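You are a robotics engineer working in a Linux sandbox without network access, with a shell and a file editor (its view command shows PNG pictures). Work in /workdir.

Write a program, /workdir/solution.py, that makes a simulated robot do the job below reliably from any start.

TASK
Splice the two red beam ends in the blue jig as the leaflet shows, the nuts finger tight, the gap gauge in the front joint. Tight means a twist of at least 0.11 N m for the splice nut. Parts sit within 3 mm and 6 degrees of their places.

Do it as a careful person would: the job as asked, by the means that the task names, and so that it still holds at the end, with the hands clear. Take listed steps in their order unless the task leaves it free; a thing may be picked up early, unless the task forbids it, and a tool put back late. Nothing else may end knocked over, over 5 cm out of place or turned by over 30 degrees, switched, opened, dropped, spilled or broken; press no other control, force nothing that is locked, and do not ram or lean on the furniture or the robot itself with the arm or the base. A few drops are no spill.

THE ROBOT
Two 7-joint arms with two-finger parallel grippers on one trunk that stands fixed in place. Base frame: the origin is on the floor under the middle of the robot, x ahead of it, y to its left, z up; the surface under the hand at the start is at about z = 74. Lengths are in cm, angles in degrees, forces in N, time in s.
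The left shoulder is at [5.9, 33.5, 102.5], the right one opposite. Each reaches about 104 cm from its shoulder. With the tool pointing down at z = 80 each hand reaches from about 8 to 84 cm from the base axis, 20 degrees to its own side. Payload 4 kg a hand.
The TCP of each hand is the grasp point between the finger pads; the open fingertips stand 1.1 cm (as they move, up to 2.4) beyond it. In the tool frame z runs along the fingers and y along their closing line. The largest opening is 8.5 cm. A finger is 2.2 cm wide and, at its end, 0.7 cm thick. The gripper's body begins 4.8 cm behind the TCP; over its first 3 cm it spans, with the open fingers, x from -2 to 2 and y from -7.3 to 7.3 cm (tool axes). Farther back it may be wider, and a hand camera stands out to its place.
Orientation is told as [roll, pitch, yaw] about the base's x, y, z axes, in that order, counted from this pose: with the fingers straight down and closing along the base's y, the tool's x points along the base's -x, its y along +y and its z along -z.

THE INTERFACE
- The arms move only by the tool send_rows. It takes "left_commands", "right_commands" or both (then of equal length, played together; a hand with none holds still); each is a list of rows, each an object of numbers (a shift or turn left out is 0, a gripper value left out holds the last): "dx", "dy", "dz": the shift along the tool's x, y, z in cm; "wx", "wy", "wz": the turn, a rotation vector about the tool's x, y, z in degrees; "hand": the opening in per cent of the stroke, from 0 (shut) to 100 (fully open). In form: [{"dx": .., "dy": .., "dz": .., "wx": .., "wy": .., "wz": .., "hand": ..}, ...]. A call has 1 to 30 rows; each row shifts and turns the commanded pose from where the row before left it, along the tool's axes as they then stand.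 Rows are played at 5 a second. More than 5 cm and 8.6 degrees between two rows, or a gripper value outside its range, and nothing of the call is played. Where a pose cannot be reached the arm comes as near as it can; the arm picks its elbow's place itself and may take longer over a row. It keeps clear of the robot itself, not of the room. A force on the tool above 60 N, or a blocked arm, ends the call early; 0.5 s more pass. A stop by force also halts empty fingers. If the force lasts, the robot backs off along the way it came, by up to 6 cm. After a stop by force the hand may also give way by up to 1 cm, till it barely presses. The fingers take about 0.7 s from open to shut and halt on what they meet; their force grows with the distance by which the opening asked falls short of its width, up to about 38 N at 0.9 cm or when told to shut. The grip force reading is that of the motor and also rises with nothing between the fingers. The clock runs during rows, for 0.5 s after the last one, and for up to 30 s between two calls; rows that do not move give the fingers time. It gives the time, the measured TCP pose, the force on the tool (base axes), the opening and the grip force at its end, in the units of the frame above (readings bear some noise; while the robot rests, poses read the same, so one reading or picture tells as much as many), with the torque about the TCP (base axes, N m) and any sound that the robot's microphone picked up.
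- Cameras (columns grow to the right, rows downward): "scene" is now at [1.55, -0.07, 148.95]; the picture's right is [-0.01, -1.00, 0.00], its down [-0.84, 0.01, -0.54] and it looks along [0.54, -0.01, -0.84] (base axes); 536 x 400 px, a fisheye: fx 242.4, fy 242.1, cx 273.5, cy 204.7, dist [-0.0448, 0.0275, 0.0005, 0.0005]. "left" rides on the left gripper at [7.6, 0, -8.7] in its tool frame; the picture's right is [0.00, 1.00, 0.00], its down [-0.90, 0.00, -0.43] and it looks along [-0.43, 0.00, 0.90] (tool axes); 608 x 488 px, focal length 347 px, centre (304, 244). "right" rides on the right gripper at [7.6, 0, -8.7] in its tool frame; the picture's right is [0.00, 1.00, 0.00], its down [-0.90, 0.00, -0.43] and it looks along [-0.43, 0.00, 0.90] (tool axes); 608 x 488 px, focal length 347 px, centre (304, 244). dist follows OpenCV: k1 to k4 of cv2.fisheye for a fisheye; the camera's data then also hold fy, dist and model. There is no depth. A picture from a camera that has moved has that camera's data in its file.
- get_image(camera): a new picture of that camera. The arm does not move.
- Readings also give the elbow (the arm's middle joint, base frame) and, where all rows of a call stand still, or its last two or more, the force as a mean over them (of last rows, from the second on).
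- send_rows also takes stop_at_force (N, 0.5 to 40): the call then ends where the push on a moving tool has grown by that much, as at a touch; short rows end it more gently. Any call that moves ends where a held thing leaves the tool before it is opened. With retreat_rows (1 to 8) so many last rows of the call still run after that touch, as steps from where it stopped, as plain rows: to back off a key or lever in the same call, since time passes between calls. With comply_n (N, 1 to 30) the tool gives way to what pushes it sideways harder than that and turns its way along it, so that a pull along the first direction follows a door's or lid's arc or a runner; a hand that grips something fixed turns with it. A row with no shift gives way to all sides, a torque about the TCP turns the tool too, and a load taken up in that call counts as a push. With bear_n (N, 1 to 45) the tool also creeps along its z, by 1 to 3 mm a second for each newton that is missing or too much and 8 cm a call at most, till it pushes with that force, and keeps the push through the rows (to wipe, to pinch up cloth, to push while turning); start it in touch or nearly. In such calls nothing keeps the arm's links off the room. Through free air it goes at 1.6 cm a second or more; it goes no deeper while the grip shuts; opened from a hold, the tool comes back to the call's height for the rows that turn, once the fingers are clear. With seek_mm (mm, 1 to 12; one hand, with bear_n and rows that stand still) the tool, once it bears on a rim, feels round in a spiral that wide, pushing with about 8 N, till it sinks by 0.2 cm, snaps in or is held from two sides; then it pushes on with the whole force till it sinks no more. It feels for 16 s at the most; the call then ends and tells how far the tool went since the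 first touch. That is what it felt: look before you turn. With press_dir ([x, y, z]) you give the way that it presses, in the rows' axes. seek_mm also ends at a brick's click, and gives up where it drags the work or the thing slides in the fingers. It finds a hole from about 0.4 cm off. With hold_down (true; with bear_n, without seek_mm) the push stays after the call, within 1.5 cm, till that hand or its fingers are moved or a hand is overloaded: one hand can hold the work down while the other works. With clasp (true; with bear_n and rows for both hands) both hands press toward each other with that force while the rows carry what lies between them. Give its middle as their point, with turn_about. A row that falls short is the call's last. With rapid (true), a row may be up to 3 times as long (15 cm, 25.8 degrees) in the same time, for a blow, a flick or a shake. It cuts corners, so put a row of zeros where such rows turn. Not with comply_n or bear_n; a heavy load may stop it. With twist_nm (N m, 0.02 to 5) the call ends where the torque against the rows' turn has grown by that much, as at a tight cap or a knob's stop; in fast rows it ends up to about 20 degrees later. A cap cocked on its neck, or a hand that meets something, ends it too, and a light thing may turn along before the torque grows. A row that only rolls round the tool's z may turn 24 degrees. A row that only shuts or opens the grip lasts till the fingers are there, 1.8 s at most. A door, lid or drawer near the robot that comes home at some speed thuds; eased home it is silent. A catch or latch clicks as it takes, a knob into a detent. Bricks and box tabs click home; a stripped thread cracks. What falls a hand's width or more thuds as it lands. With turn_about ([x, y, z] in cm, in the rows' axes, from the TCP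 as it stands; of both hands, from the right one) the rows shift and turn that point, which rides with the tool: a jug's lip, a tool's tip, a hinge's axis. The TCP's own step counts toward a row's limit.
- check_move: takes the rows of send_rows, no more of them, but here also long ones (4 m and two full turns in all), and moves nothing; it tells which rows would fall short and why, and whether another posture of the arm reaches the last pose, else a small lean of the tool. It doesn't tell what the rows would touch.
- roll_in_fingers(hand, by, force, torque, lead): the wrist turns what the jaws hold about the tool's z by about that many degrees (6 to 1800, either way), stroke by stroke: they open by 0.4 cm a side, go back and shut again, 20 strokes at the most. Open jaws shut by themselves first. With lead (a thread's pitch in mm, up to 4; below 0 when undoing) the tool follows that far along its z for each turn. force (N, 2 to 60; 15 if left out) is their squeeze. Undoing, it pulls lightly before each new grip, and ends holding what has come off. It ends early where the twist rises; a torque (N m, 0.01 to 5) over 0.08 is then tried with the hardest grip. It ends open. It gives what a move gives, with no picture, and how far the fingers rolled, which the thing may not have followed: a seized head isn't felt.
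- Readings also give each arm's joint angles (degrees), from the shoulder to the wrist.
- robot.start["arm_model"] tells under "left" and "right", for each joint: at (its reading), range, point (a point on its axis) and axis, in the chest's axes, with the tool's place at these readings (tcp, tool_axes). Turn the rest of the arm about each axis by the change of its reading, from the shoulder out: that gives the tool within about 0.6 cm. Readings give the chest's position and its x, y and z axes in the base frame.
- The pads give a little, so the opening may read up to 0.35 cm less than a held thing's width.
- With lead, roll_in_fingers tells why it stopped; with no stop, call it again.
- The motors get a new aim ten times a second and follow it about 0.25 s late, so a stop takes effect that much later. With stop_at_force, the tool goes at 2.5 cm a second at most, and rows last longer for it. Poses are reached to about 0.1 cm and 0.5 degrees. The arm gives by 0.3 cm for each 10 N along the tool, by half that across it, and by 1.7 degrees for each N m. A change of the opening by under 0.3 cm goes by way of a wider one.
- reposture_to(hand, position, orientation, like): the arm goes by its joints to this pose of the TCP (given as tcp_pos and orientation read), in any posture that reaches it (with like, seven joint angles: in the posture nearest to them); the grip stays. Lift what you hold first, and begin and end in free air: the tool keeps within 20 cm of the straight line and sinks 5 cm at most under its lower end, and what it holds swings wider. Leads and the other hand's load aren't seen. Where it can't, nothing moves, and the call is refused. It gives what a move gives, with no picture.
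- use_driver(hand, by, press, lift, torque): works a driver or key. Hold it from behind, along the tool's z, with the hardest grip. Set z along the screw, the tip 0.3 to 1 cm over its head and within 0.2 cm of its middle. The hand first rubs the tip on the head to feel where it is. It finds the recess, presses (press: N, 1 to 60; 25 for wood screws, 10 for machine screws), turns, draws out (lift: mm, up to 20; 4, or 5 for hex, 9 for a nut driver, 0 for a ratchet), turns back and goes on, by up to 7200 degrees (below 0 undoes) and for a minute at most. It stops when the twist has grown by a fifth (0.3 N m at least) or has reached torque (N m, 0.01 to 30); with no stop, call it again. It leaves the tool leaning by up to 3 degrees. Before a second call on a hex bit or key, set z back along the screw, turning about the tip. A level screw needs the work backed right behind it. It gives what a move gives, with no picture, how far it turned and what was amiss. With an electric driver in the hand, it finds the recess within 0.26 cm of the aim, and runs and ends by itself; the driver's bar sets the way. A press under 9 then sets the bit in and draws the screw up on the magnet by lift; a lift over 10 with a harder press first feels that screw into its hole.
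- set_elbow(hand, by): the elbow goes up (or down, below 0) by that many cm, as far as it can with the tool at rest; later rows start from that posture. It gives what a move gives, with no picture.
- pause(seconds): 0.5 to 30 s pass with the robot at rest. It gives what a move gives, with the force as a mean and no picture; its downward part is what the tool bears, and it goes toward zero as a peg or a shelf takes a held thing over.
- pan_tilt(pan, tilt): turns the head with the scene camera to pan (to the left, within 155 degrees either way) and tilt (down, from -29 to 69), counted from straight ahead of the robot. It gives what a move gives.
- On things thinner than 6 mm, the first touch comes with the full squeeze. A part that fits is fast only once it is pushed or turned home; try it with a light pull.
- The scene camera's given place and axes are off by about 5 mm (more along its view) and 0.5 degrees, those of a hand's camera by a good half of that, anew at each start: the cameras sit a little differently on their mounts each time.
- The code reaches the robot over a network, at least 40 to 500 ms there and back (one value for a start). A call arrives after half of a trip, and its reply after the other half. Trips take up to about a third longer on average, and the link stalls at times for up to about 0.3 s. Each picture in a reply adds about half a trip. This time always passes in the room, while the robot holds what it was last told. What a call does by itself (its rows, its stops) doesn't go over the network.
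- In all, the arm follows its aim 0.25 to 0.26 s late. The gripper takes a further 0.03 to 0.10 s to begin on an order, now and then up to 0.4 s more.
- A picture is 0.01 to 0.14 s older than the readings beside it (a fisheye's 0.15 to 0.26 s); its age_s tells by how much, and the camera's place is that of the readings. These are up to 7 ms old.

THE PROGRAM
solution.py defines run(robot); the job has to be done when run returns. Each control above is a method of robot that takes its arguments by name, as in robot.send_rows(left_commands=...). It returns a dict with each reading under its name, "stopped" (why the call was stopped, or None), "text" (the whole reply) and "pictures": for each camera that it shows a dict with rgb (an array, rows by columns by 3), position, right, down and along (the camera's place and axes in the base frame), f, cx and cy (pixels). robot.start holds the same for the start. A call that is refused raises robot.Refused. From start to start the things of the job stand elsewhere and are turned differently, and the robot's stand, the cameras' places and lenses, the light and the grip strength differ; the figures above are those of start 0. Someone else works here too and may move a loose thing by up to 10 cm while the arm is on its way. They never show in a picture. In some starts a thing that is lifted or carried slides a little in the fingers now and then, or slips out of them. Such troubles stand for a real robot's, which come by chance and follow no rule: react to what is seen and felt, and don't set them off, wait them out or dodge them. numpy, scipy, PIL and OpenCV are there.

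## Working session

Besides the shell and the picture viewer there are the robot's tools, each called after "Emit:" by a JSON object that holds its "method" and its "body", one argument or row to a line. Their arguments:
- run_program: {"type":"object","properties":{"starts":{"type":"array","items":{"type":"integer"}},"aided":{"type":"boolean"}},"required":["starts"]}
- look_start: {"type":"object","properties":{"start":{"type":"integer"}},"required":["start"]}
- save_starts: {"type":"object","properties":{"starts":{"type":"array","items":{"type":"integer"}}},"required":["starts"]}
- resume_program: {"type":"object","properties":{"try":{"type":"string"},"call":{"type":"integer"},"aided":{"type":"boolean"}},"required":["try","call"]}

Start 0 reads:
time: 0.0
left_tcp_pos: [51.59, 17.03, 103.93]
left_orientation: [-0.1, 0.0, -0.1]
left_contact_force: [-0.5, 0.2, -0.3]
left_wrist_torque: [0.01, 0.06, 0.03]
left_gripper_width: 8.5
left_gripper_force: 0.1
left_joint angles: [-6.2, 30.5, -43.6, 75.3, 20.6, 82.1, 144.0]
left_elbow: [27.06, 36.19, 138.79]
right_tcp_pos: [51.25, -31.81, 99.51]
right_orientation: [0.0, 0.0, 0.0]
right_contact_force: [-0.6, 1.0, 0.2]
right_wrist_torque: [-0.01, -0.04, -0.01]
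right_gripper_width: 8.52
right_gripper_force: 0.0
right_joint angles: [-33.6, 33.1, -57.5, 87.1, 28.4, 75.5, 153.1]
right_elbow: [24.05, -46.26, 137.87]
chest position: [0.0, -0.0, 102.48]
chest axes: [[1.0, -0.0002, 0.0], [0.0002, 1.0, 0.0], [0.0, 0.0, 1.0]]
head pan, tilt: [-0.6, 57.4]
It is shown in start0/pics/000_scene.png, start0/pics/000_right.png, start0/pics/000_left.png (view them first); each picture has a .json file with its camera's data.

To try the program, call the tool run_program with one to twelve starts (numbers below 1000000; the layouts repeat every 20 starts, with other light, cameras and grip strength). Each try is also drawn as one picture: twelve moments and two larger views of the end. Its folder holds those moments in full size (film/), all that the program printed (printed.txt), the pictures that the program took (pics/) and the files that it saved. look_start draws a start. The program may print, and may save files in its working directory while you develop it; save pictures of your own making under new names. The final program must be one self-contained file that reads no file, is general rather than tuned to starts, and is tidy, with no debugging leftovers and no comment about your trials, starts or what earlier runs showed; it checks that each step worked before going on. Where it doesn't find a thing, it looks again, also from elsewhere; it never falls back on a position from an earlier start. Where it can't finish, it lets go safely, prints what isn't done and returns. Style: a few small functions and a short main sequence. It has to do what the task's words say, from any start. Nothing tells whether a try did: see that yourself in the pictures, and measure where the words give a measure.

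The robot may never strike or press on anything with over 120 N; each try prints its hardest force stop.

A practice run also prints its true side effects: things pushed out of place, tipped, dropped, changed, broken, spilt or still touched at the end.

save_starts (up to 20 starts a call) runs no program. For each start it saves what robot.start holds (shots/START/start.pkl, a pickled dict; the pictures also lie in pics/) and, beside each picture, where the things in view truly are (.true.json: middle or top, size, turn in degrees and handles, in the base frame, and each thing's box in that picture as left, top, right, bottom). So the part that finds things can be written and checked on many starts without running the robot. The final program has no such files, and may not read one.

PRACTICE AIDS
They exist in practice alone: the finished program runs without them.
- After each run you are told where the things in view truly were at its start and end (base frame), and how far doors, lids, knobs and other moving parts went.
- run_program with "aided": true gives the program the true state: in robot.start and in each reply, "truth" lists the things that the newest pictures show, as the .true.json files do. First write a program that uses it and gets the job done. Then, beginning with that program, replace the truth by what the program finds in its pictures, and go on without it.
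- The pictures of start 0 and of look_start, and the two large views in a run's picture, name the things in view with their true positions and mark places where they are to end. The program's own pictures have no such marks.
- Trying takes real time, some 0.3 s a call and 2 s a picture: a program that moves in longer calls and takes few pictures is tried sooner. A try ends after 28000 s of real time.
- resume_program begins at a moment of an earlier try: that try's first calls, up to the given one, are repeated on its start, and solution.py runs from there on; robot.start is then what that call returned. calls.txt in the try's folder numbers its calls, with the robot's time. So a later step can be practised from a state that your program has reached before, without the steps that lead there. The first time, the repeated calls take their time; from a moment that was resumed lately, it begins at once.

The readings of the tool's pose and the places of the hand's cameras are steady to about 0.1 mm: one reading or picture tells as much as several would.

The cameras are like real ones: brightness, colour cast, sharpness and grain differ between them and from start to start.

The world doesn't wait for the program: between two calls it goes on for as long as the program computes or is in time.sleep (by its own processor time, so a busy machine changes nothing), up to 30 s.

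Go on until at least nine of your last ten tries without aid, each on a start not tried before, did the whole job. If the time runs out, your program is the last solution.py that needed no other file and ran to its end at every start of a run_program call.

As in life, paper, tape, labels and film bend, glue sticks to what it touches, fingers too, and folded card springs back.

```bash
cd /workdir; ls -laR . | head -50; cat start0/pics/*.json; nproc; python3 -V
```

```text
.:
total 16
drwxr-xr-x  4 agent agent 4096 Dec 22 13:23 .
drwxr-xr-x 22 root  root  4096 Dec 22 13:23 ..
drwxr-xr-x  2 agent agent 4096 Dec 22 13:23 pics
drwxr-xr-x  3 agent agent 4096 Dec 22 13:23 start0

./pics:
total 8
drwxr-xr-x 2 agent agent 4096 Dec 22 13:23 .
drwxr-xr-x 4 agent agent 4096 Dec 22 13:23 ..

./start0:
total 12
drwxr-xr-x 3 agent agent 4096 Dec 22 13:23 .
drwxr-xr-x 4 agent agent 4096 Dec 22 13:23 ..
drwxr-xr-x 2 agent agent 4096 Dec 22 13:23 pics

./start0/pics:
total 972
drwxr-xr-x 2 agent agent   4096 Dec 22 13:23 .
drwxr-xr-x 3 agent agent   4096 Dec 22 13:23 ..
-rw-r--r-- 1 agent agent    190 Jan  1  1970 000_left.json
-rw-r--r-- 1 agent agent 344589 Jan  1  1970 000_left.png
-rw-r--r-- 1 agent agent    194 Jan  1  1970 000_right.json
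-rw-r--r-- 1 agent agent 335690 Jan  1  1970 000_right.png
-rw-r--r-- 1 agent agent    272 Jan  1  1970 000_scene.json
-rw-r--r-- 1 agent agent 288395 Jan  1  1970 000_scene.png
{"position": [43.98, 17.11, 112.58], "right": [-0.0, 1.0, -0.0022], "down": [0.9026, 0.001, 0.4304], "along": [0.4304, -0.002, -0.9026], "f": 346.6, "cx": 304.0, "cy": 244.0, "age_s": 0.047}{"position": [43.65, -31.91, 108.2], "right": [-0.0008, 1.0, -0.0001], "down": [0.9024, 0.0008, 0.4309], "along": [0.4309, 0.0003, -0.9024], "f": 346.6, "cx": 304.0, "cy": 244.0, "age_s": 0.036}{"position": [1.55, -0.07, 148.95], "right": [-0.0105, -0.9999, 0.0], "down": [-0.8422, 0.0088, -0.5391], "along": [0.5391, -0.0056, -0.8422], "f": 242.4, "cx": 273.5, "cy": 204.7, "fy": 242.1, "dist": [-0.0448, 0.0275, 0.0005, 0.0005], "model": "fisheye", "age_s": 0.224}2
Python 3.13.15
```

View /workdir/start0/pics/000_scene.png

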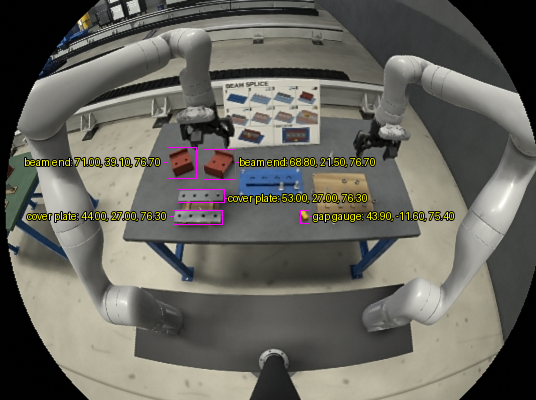

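View /workdir/start0/pics/000_right.png

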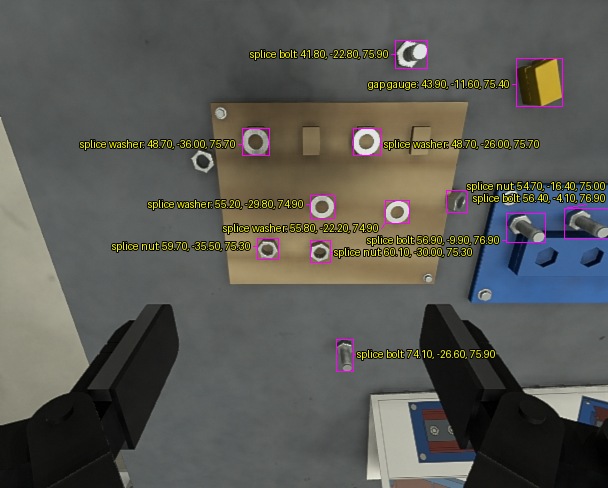

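View /workdir/start0/pics/000_left.png

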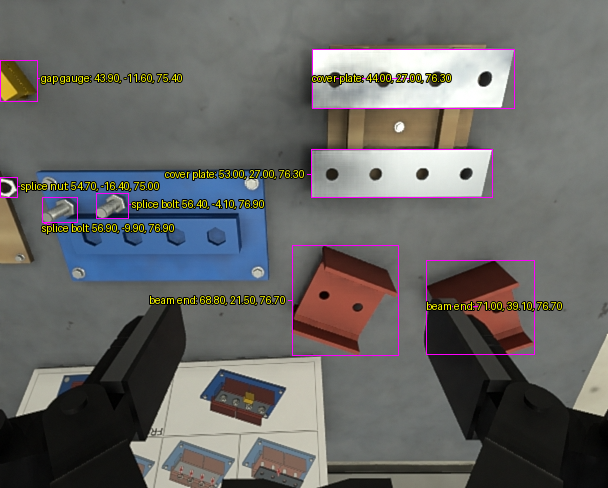

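Emit:
{"method": "save_starts", "body": {
  "starts": [0,1,2,3,4,5,6,7,8,9,10,11,12,13,14,15,16,17,18,19]
}}

```text
shots/0: start.pkl, pics/000_scene.true.json, pics/000_right.true.json, pics/000_left.true.json
shots/1: start.pkl, pics/000_scene.true.json, pics/000_right.true.json, pics/000_left.true.json
shots/2: start.pkl, pics/000_scene.true.json, pics/000_right.true.json, pics/000_left.true.json
shots/3: start.pkl, pics/000_scene.true.json, pics/000_right.true.json, pics/000_left.true.json
shots/4: start.pkl, pics/000_scene.true.json, pics/000_right.true.json, pics/000_left.true.json
shots/5: start.pkl, pics/000_scene.true.json, pics/000_right.true.json, pics/000_left.true.json
shots/6: start.pkl, pics/000_scene.true.json, pics/000_right.true.json, pics/000_left.true.json
shots/7: start.pkl, pics/000_scene.true.json, pics/000_right.true.json, pics/000_left.true.json
shots/8: start.pkl, pics/000_scene.true.json, pics/000_right.true.json, pics/000_left.true.json
shots/9: start.pkl, pics/000_scene.true.json, pics/000_right.true.json, pics/000_left.true.json
shots/10: start.pkl, pics/000_scene.true.json, pics/000_right.true.json, pics/000_left.true.json
shots/11: start.pkl, pics/000_scene.true.json, pics/000_right.true.json, pics/000_left.true.json
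shots/12: start.pkl, pics/000_scene.true.json, pics/000_right.true.json, pics/000_left.true.json
shots/13: start.pkl, pics/000_scene.true.json, pics/000_right.true.json, pics/000_left.true.json
shots/14: start.pkl, pics/000_scene.true.json, pics/000_right.true.json, pics/000_left.true.json
shots/15: start.pkl, pics/000_scene.true.json, pics/000_right.true.json, pics/000_left.true.json
shots/16: start.pkl, pics/000_scene.true.json, pics/000_right.true.json, pics/000_left.true.json
shots/17: start.pkl, pics/000_scene.true.json, pics/000_right.true.json, pics/000_left.true.json
shots/18: start.pkl, pics/000_scene.true.json, pics/000_right.true.json, pics/000_left.true.json
shots/19: start.pkl, pics/000_scene.true.json, pics/000_right.true.json, pics/000_left.true.json
```

Emit:
{"method": "look_start", "body": {
  "start": 1
}}

```text
time: 0.0
left_tcp_pos: [53.48, 9.51, 101.89]
left_orientation: [0.0, 0.0, 0.0]
left_contact_force: [-0.4, -0.1, 0.3]
left_wrist_torque: [-0.03, 0.02, 0.01]
left_gripper_width: 8.51
left_gripper_force: 0.1
left_joint angles: [9.8, 35.0, -31.4, 67.6, 17.6, 81.8, 141.1]
left_elbow: [29.75, 29.73, 136.89]
right_tcp_pos: [53.41, -41.6, 102.57]
right_orientation: [0.0, 0.0, 0.0]
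right_contact_force: [0.0, 0.6, 0.2]
right_wrist_torque: [-0.01, 0.0, 0.01]
right_gripper_width: 8.54
right_gripper_force: 0.0
right_joint angles: [28.2, 36.9, 70.6, 80.1, -34.6, 86.5, -139.6]
right_elbow: [28.88, -21.58, 135.95]
chest position: [-0.01, 0.0, 102.47]
chest axes: [[1.0, -0.0002, 0.0], [0.0002, 1.0, 0.0], [0.0, 0.0, 1.0]]
head pan, tilt: [1.3, 55.9]
pictures: runs/002_start1/pics/000_scene.png, runs/002_start1/pics/000_right.png, runs/002_start1/pics/000_left.png
```

```bash
cd /workdir; for f in shots/0/pics/*.true.json; do echo $f; cat $f; echo; done; python3 -c "
import pickle
d=pickle.load(open('shots/0/start.pkl','rb'))
for k,v in d.items():
    if k!='pictures': print(k,repr(v))
for k,v in d['pictures'].items(): print(k,{a:(b if a!='rgb' else b.shape) for a,b in v.items()})
"; ls shots/0/pics; python3 -c "import cv2,scipy,numpy;print(cv2.__version__,scipy.__version__,numpy.__version__)"; pip list 2>/dev/null
```

```text
shots/0/pics/000_left.true.json
{"time_s": 0.0, "things": [{"name": "splice bolt", "centre": [56.4, -4.1, 76.9], "size": [1.9, 2.2, 3.8], "yaw": 151.0, "tilt": 0, "foot_top_z": [75.0, 78.8], "box": [96, 193, 128, 218]}, {"name": "splice washer", "centre": [55.8, -22.2, 74.9], "size": [2.4, 2.3, 0.2], "yaw": -76.0, "tilt": 0, "foot_top_z": [74.8, 75.0]}, {"name": "splice bolt", "centre": [41.8, -22.8, 75.9], "size": [1.9, 2.2, 3.8], "yaw": 109.0, "tilt": 0, "foot_top_z": [74.0, 77.8]}, {"name": "splice washer", "centre": [48.7, -26.0, 75.7], "size": [2.4, 2.3, 0.2], "yaw": -90.0, "tilt": 0, "foot_top_z": [75.6, 75.8]}, {"name": "splice bolt", "centre": [74.1, -26.6, 75.9], "size": [1.9, 2.2, 3.8], "yaw": 39.0, "tilt": 0, "foot_top_z": [74.0, 77.8]}, {"name": "splice washer", "centre": [55.2, -29.8, 74.9], "size": [2.4, 2.3, 0.2], "yaw":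 -60.0, "tilt": 0, "foot_top_z": [74.8, 75.0]}, {"name": "splice bolt", "centre": [56.9, -9.9, 76.9], "size": [1.9, 2.2, 3.8], "yaw": 75.0, "tilt": 0, "foot_top_z": [75.0, 78.8], "box": [42, 197, 77, 222]}, {"name": "splice washer", "centre": [48.7, -36.0, 75.7], "size": [2.4, 2.3, 0.2], "yaw": -90.0, "tilt": 0, "foot_top_z": [75.6, 75.8]}, {"name": "cover plate", "centre": [44.0, 27.0, 76.3], "size": [18.4, 5.0, 0.6], "yaw": -90.0, "tilt": 0, "foot_top_z": [76.0, 76.6], "box": [312, 49, 514, 108]}, {"name": "beam end", "centre": [71.0, 39.1, 76.7], "size": [9.0, 10.0, 5.5], "yaw": -65.0, "tilt": 0, "foot_top_z": [74.0, 79.5], "box": [426, 260, 534, 354]}, {"name": "cover plate", "centre": [53.0, 27.0, 76.3], "size": [18.4, 5.0, 0.6], "yaw": -90.0, "tilt": 0, "foot_top_z": [76.0, 76.6], "box": [311, 149, 492, 197]}, {"name": "beam end", "centre": [68.8, 21.5, 76.7], "size": [9.0, 10.0, 5.5], "yaw": -113.0, "tilt": 0, "foot_top_z": [74.0, 79.5], "box": [292, 245, 398, 355]}, {"name": "gap gauge", "centre": [43.9, -11.6, 75.4], "size": [3.2, 1.7, 2.8], "yaw": -155.0, "tilt": 0, "foot_top_z": [74.0, 76.8], "box": [0, 60, 37, 101]}, {"name": "splice nut", "centre": [54.7, -16.4, 75.0], "size": [1.9, 2.2, 1.0], "yaw": 159.0, "tilt": 37, "foot_top_z": [73.7, 76.2], "box": [0, 177, 17, 197]}, {"name": "splice nut", "centre": [60.1, -30.0, 75.3], "size": [1.9, 2.2, 1.0], "yaw": -98.0, "tilt": 0, "foot_top_z": [74.8, 75.8]}, {"name": "splice nut", "centre": [59.7, -35.5, 75.3], "size": [1.9, 2.2, 1.0], "yaw": -68.0, "tilt": 0, "foot_top_z": [74.8, 75.8]}]}
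shots/0/pics/000_right.true.json
{"time_s": 0.0, "things": [{"name": "splice bolt", "centre": [56.4, -4.1, 76.9], "size": [1.9, 2.2, 3.8], "yaw": 151.0, "tilt": 0, "foot_top_z": [75.0, 78.8], "box": [564, 208, 608, 238]}, {"name": "splice washer", "centre": [55.8, -22.2, 74.9], "size": [2.4, 2.3, 0.2], "yaw": -76.0, "tilt": 0, "foot_top_z": [74.8, 75.0], "box": [385, 200, 409, 223]}, {"name": "splice bolt", "centre": [41.8, -22.8, 75.9], "size": [1.9, 2.2, 3.8], "yaw": 109.0, "tilt": 0, "foot_top_z": [74.0, 77.8], "box": [395, 40, 427, 68]}, {"name": "splice washer", "centre": [48.7, -26.0, 75.7], "size": [2.4, 2.3, 0.2], "yaw": -90.0, "tilt": 0, "foot_top_z": [75.6, 75.8], "box": [353, 128, 380, 155]}, {"name": "splice bolt", "centre": [74.1, -26.6, 75.9], "size": [1.9, 2.2, 3.8], "yaw": 39.0, "tilt": 0, "foot_top_z": [74.0, 77.8], "box": [336, 339, 353, 371]}, {"name": "splice washer", "centre": [55.2, -29.8, 74.9], "size": [2.4, 2.3, 0.2], "yaw": -60.0, "tilt": 0, "foot_top_z": [74.8, 75.0], "box": [310, 195, 334, 218]}, {"name": "splice bolt", "centre": [56.9, -9.9, 76.9], "size": [1.9, 2.2, 3.8], "yaw": 75.0, "tilt": 0, "foot_top_z": [75.0, 78.8], "box": [506, 213, 545, 242]}, {"name": "splice washer", "centre": [48.7, -36.0, 75.7], "size": [2.4, 2.3, 0.2], "yaw": -90.0, "tilt": 0, "foot_top_z": [75.6, 75.8], "box": [242, 128, 269, 155]}, {"name": "cover plate", "centre": [44.0, 27.0, 76.3], "size": [18.4, 5.0, 0.6], "yaw": -90.0, "tilt": 0, "foot_top_z": [76.0, 76.6]}, {"name": "beam end", "centre": [71.0, 39.1, 76.7], "size": [9.0, 10.0, 5.5], "yaw": -65.0, "tilt": 0, "foot_top_z": [74.0, 79.5]}, {"name": "cover plate", "centre": [53.0, 27.0, 76.3], "size": [18.4, 5.0, 0.6], "yaw": -90.0, "tilt": 0, "foot_top_z": [76.0, 76.6]}, {"name": "beam end", "centre": [68.8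, 21.5, 76.7], "size": [9.0, 10.0, 5.5], "yaw": -113.0, "tilt": 0, "foot_top_z": [74.0, 79.5]}, {"name": "gap gauge", "centre": [43.9, -11.6, 75.4], "size": [3.2, 1.7, 2.8], "yaw": -155.0, "tilt": 0, "foot_top_z": [74.0, 76.8], "box": [516, 58, 562, 106]}, {"name": "splice nut", "centre": [54.7, -16.4, 75.0], "size": [1.9, 2.2, 1.0], "yaw": 159.0, "tilt": 37, "foot_top_z": [73.7, 76.2], "box": [446, 190, 467, 212]}, {"name": "splice nut", "centre": [60.1, -30.0, 75.3], "size": [1.9, 2.2, 1.0], "yaw": -98.0, "tilt": 0, "foot_top_z": [74.8, 75.8], "box": [310, 240, 330, 262]}, {"name": "splice nut", "centre": [59.7, -35.5, 75.3], "size": [1.9, 2.2, 1.0], "yaw": -68.0, "tilt": 0, "foot_top_z": [74.8, 75.8], "box": [257, 238, 278, 259]}]}
shots/0/pics/000_scene.true.json
{"time_s": 0.0, "things": [{"name": "splice bolt", "centre": [56.4, -4.1, 76.9], "size": [1.9, 2.2, 3.8], "yaw": 151.0, "tilt": 0, "foot_top_z": [75.0, 78.8]}, {"name": "splice washer", "centre": [55.8, -22.2, 74.9], "size": [2.4, 2.3, 0.2], "yaw": -76.0, "tilt": 0, "foot_top_z": [74.8, 75.0]}, {"name": "splice bolt", "centre": [41.8, -22.8, 75.9], "size": [1.9, 2.2, 3.8], "yaw": 109.0, "tilt": 0, "foot_top_z": [74.0, 77.8]}, {"name": "splice washer", "centre": [48.7, -26.0, 75.7], "size": [2.4, 2.3, 0.2], "yaw": -90.0, "tilt": 0, "foot_top_z": [75.6, 75.8]}, {"name": "splice bolt", "centre": [74.1, -26.6, 75.9], "size": [1.9, 2.2, 3.8], "yaw": 39.0, "tilt": 0, "foot_top_z": [74.0, 77.8]}, {"name": "splice washer", "centre": [55.2, -29.8, 74.9], "size": [2.4, 2.3, 0.2], "yaw": -60.0, "tilt": 0, "foot_top_z": [74.8, 75.0]}, {"name": "splice bolt", "centre": [56.9, -9.9, 76.9], "size": [1.9, 2.2, 3.8], "yaw": 75.0, "tilt": 0, "foot_top_z": [75.0, 78.8]}, {"name": "splice washer", "centre": [48.7, -36.0, 75.7],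 "size": [2.4, 2.3, 0.2], "yaw": -90.0, "tilt": 0, "foot_top_z": [75.6, 75.8]}, {"name": "cover plate", "centre": [44.0, 27.0, 76.3], "size": [18.4, 5.0, 0.6], "yaw": -90.0, "tilt": 0, "foot_top_z": [76.0, 76.6], "box": [173, 210, 222, 224]}, {"name": "beam end", "centre": [71.0, 39.1, 76.7], "size": [9.0, 10.0, 5.5], "yaw": -65.0, "tilt": 0, "foot_top_z": [74.0, 79.5], "box": [167, 147, 196, 178]}, {"name": "cover plate", "centre": [53.0, 27.0, 76.3], "size": [18.4, 5.0, 0.6], "yaw": -90.0, "tilt": 0, "foot_top_z": [76.0, 76.6], "box": [177, 189, 224, 202]}, {"name": "beam end", "centre": [68.8, 21.5, 76.7], "size": [9.0, 10.0, 5.5], "yaw": -113.0, "tilt": 0, "foot_top_z": [74.0, 79.5], "box": [203, 149, 235, 179]}, {"name": "gap gauge", "centre": [43.9, -11.6, 75.4], "size": [3.2, 1.7, 2.8], "yaw": -155.0, "tilt": 0, "foot_top_z": [74.0, 76.8], "box": [300, 210, 309, 223]}, {"name": "splice nut", "centre": [54.7, -16.4, 75.0], "size": [1.9, 2.2, 1.0], "yaw": 159.0, "tilt": 37, "foot_top_z": [73.7, 76.2]}, {"name": "splice nut", "centre": [60.1, -30.0, 75.3], "size": [1.9, 2.2, 1.0], "yaw": -98.0, "tilt": 0, "foot_top_z": [74.8, 75.8]}, {"name": "splice nut", "centre": [59.7, -35.5, 75.3], "size": [1.9, 2.2, 1.0], "yaw": -68.0, "tilt": 0, "foot_top_z": [74.8, 75.8]}]}
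stopped None
text 'time: 0.0\nleft_tcp_pos: [51.59, 17.03, 103.93]\nleft_orientation: [-0.1, 0.0, -0.1]\nleft_contact_force: [-0.5, 0.2, -0.3]\nleft_wrist_torque: [0.01, 0.06, 0.03]\nleft_gripper_width: 8.5\nleft_gripper_force: 0.1\nleft_joint angles: [-6.2, 30.5, -43.6, 75.3, 20.6, 82.1, 144.0]\nleft_elbow: [27.06, 36.19, 138.79]\nright_tcp_pos: [51.25, -31.81, 99.51]\nright_orientation: [0.0, 0.0, 0.0]\nright_contact_force: [-0.6, 1.0, 0.2]\nright_wrist_torque: [-0.01, -0.04, -0.01]\nright_gripper_width: 8.52\nright_gripper_force: 0.0\nright_joint angles: [-33.6, 33.1, -57.5, 87.1, 28.4, 75.5, 153.1]\nright_elbow: [24.05, -46.26, 137.87]\nchest position: [0.0, -0.0, 102.48]\nchest axes: [[1.0, -0.0002, 0.0], [0.0002, 1.0, 0.0], [0.0, 0.0, 1.0]]\nhead pan, tilt: [-0.6, 57.4]'
time 0.0
left_tcp_pos [51.59, 17.03, 103.93]
left_orientation [-0.1, 0.0, -0.1]
left_contact_force [-0.5, 0.2, -0.3]
left_wrist_torque [0.01, 0.06, 0.03]
left_gripper_width 8.5
left_gripper_force 0.1
left_joint angles [-6.2, 30.5, -43.6, 75.3, 20.6, 82.1, 144.0]
left_elbow [27.06, 36.19, 138.79]
right_tcp_pos [51.25, -31.81, 99.51]
right_orientation [0.0, 0.0, 0.0]
right_contact_force [-0.6, 1.0, 0.2]
right_wrist_torque [-0.01, -0.04, -0.01]
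right_gripper_width 8.52
right_gripper_force 0.0
right_joint angles [-33.6, 33.1, -57.5, 87.1, 28.4, 75.5, 153.1]
right_elbow [24.05, -46.26, 137.87]
chest position [0.0, -0.0, 102.48]
chest axes [[1.0, -0.0002, 0.0], [0.0002, 1.0, 0.0], [0.0, 0.0, 1.0]]
head pan, tilt [-0.6, 57.4]
arm_model {'left': {'at': [-6.2, 30.48, -43.57, 75.29, 20.58, 82.07, 143.97], 'range': [[-175.0, 175.0], [-126.0, 126.0], [-175.0, 175.0], [2.0, 145.0], [-175.0, 175.0], [-117.0, 117.0], [-175.0, 175.0]], 'point': [[6.0, 33.0, -12.84], [5.94, 33.53, 0.0], [16.48, 35.32, 18.13], [26.76, 35.97, 36.48], [43.12, 23.31, 33.86], [51.59, 17.11, 32.41], [51.58, 17.07, 15.67]], 'axis': [[0.0, 0.0, -1.0], [-0.108, 0.9941, 0.0], [0.5043, 0.0548, 0.8618], [0.5123, 0.7844, -0.3496], [0.8004, -0.5836, -0.1367], [0.589, 0.8081, -0.0015], [0.0002, -0.002, -1.0]], 'slides': [False, False, False, False, False, False, False], 'tcp': [51.58, 17.04, 1.46], 'tool_axes': [[-1.0, 0.001, -0.0002], [0.001, 1.0, -0.002], [0.0002, -0.002, -1.0]]}, 'right': {'at': [-33.57, 33.09, -57.54, 87.09, 28.42, 75.5, 153.06], 'range': [[-175.0, 175.0], [-126.0, 126.0], [-175.0, 175.0], [2.0, 145.0], [-175.0, 175.0], [-117.0, 117.0], [-175.0, 175.0]], 'point': [[6.0, -33.0, -12.84], [5.7, -33.45, 0.0], [14.92, -40.33, 17.63], [24.31, -46.15, 35.54], [42.11, -36.47, 30.62], [51.25, -31.81, 27.97], [51.24, -31.8, 11.23]], 'axis': [[0.0, 0.0, 1.0], [0.553, 0.8332, 0.0], [-0.4549, 0.3019, -0.8378], [-0.2922, 0.8381, 0.4607], [-0.8632, -0.4385, 0.2502], [-0.4529, 0.8916, -0.0001], [-0.0002, 0.0, 1.0]], 'slides': [False, False, False, False, False, False, False], 'tcp': [51.25, -31.8, -2.98], 'tool_axes': [[-1.0, 0.0002, -0.0002], [0.0002, 1.0, 0.0], [0.0002, 0.0, -1.0]]}}
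scene {'position': array([ 1.5500e+00, -7.0000e-02,  1.4895e+02]), 'right': array([-0.0105, -0.9999,  0.    ]), 'down': array([-0.8422,  0.0088, -0.5391]), 'along': array([ 0.5391, -0.0056, -0.8422]), 'f': 242.4, 'cx': 273.5, 'cy': 204.7, 'fy': 242.1, 'dist': array([-0.0448,  0.0275,  0.0005,  0.0005]), 'model': 'fisheye', 'age_s': 0.224, 'rgb': (400, 536, 3)}
right {'position': array([ 43.65, -31.91, 108.2 ]), 'right': array([-8.e-04,  1.e+00, -1.e-04]), 'down': array([9.024e-01, 8.000e-04, 4.309e-01]), 'along': array([ 4.309e-01,  3.000e-04, -9.024e-01]), 'f': 346.6, 'cx': 304.0, 'cy': 244.0, 'age_s': 0.036, 'rgb': (488, 608, 3)}
left {'position': array([ 43.98,  17.11, 112.58]), 'right': array([-0.    ,  1.    , -0.0022]), 'down': array([0.9026, 0.001 , 0.4304]), 'along': array([ 0.4304, -0.002 , -0.9026]), 'f': 346.6, 'cx': 304.0, 'cy': 244.0, 'age_s': 0.047, 'rgb': (488, 608, 3)}
000_left.json
000_left.png
000_left.true.json
000_right.json
000_right.png
000_right.true.json
000_scene.json
000_scene.png
000_scene.true.json
4.12.0 1.16.1 2.3.5
```

```bash
cd /workdir; mkdir -p tmp; cat > mont.py <<'E'
import sys
from PIL import Image
def mont(files,out,cols,scale=1,crop=None):
    ims=[Image.open(f).convert('RGB') if isinstance(f,str) else f for f in files]
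    if crop: ims=[i.crop(crop) for i in ims]
    ims=[i.resize((int(i.width*scale),int(i.height*scale)),Image.LANCZOS) for i in ims]
    w=max(i.width for i in ims);h=max(i.height for i in ims)
    M=Image.new('RGB',(w*cols,h*((len(ims)+cols-1)//cols)))
    for k,i in enumerate(ims): M.paste(i,(k%cols*w,k//cols*h))
    M.save(out)
if __name__=='__main__':
    mont(sys.argv[4:],sys.argv[1],int(sys.argv[2]),float(sys.argv[3]))
E
python3 -c "
from mont import *
mont([f'shots/{i}/pics/000_scene.png' for i in range(0,9)],'tmp/a.png',3,1.8,(100,60,450,280))
mont([f'shots/{i}/pics/000_scene.png' for i in range(9,20)],'tmp/b.png',3,1.8,(100,60,450,280))
"
```

```text
(no output)
```

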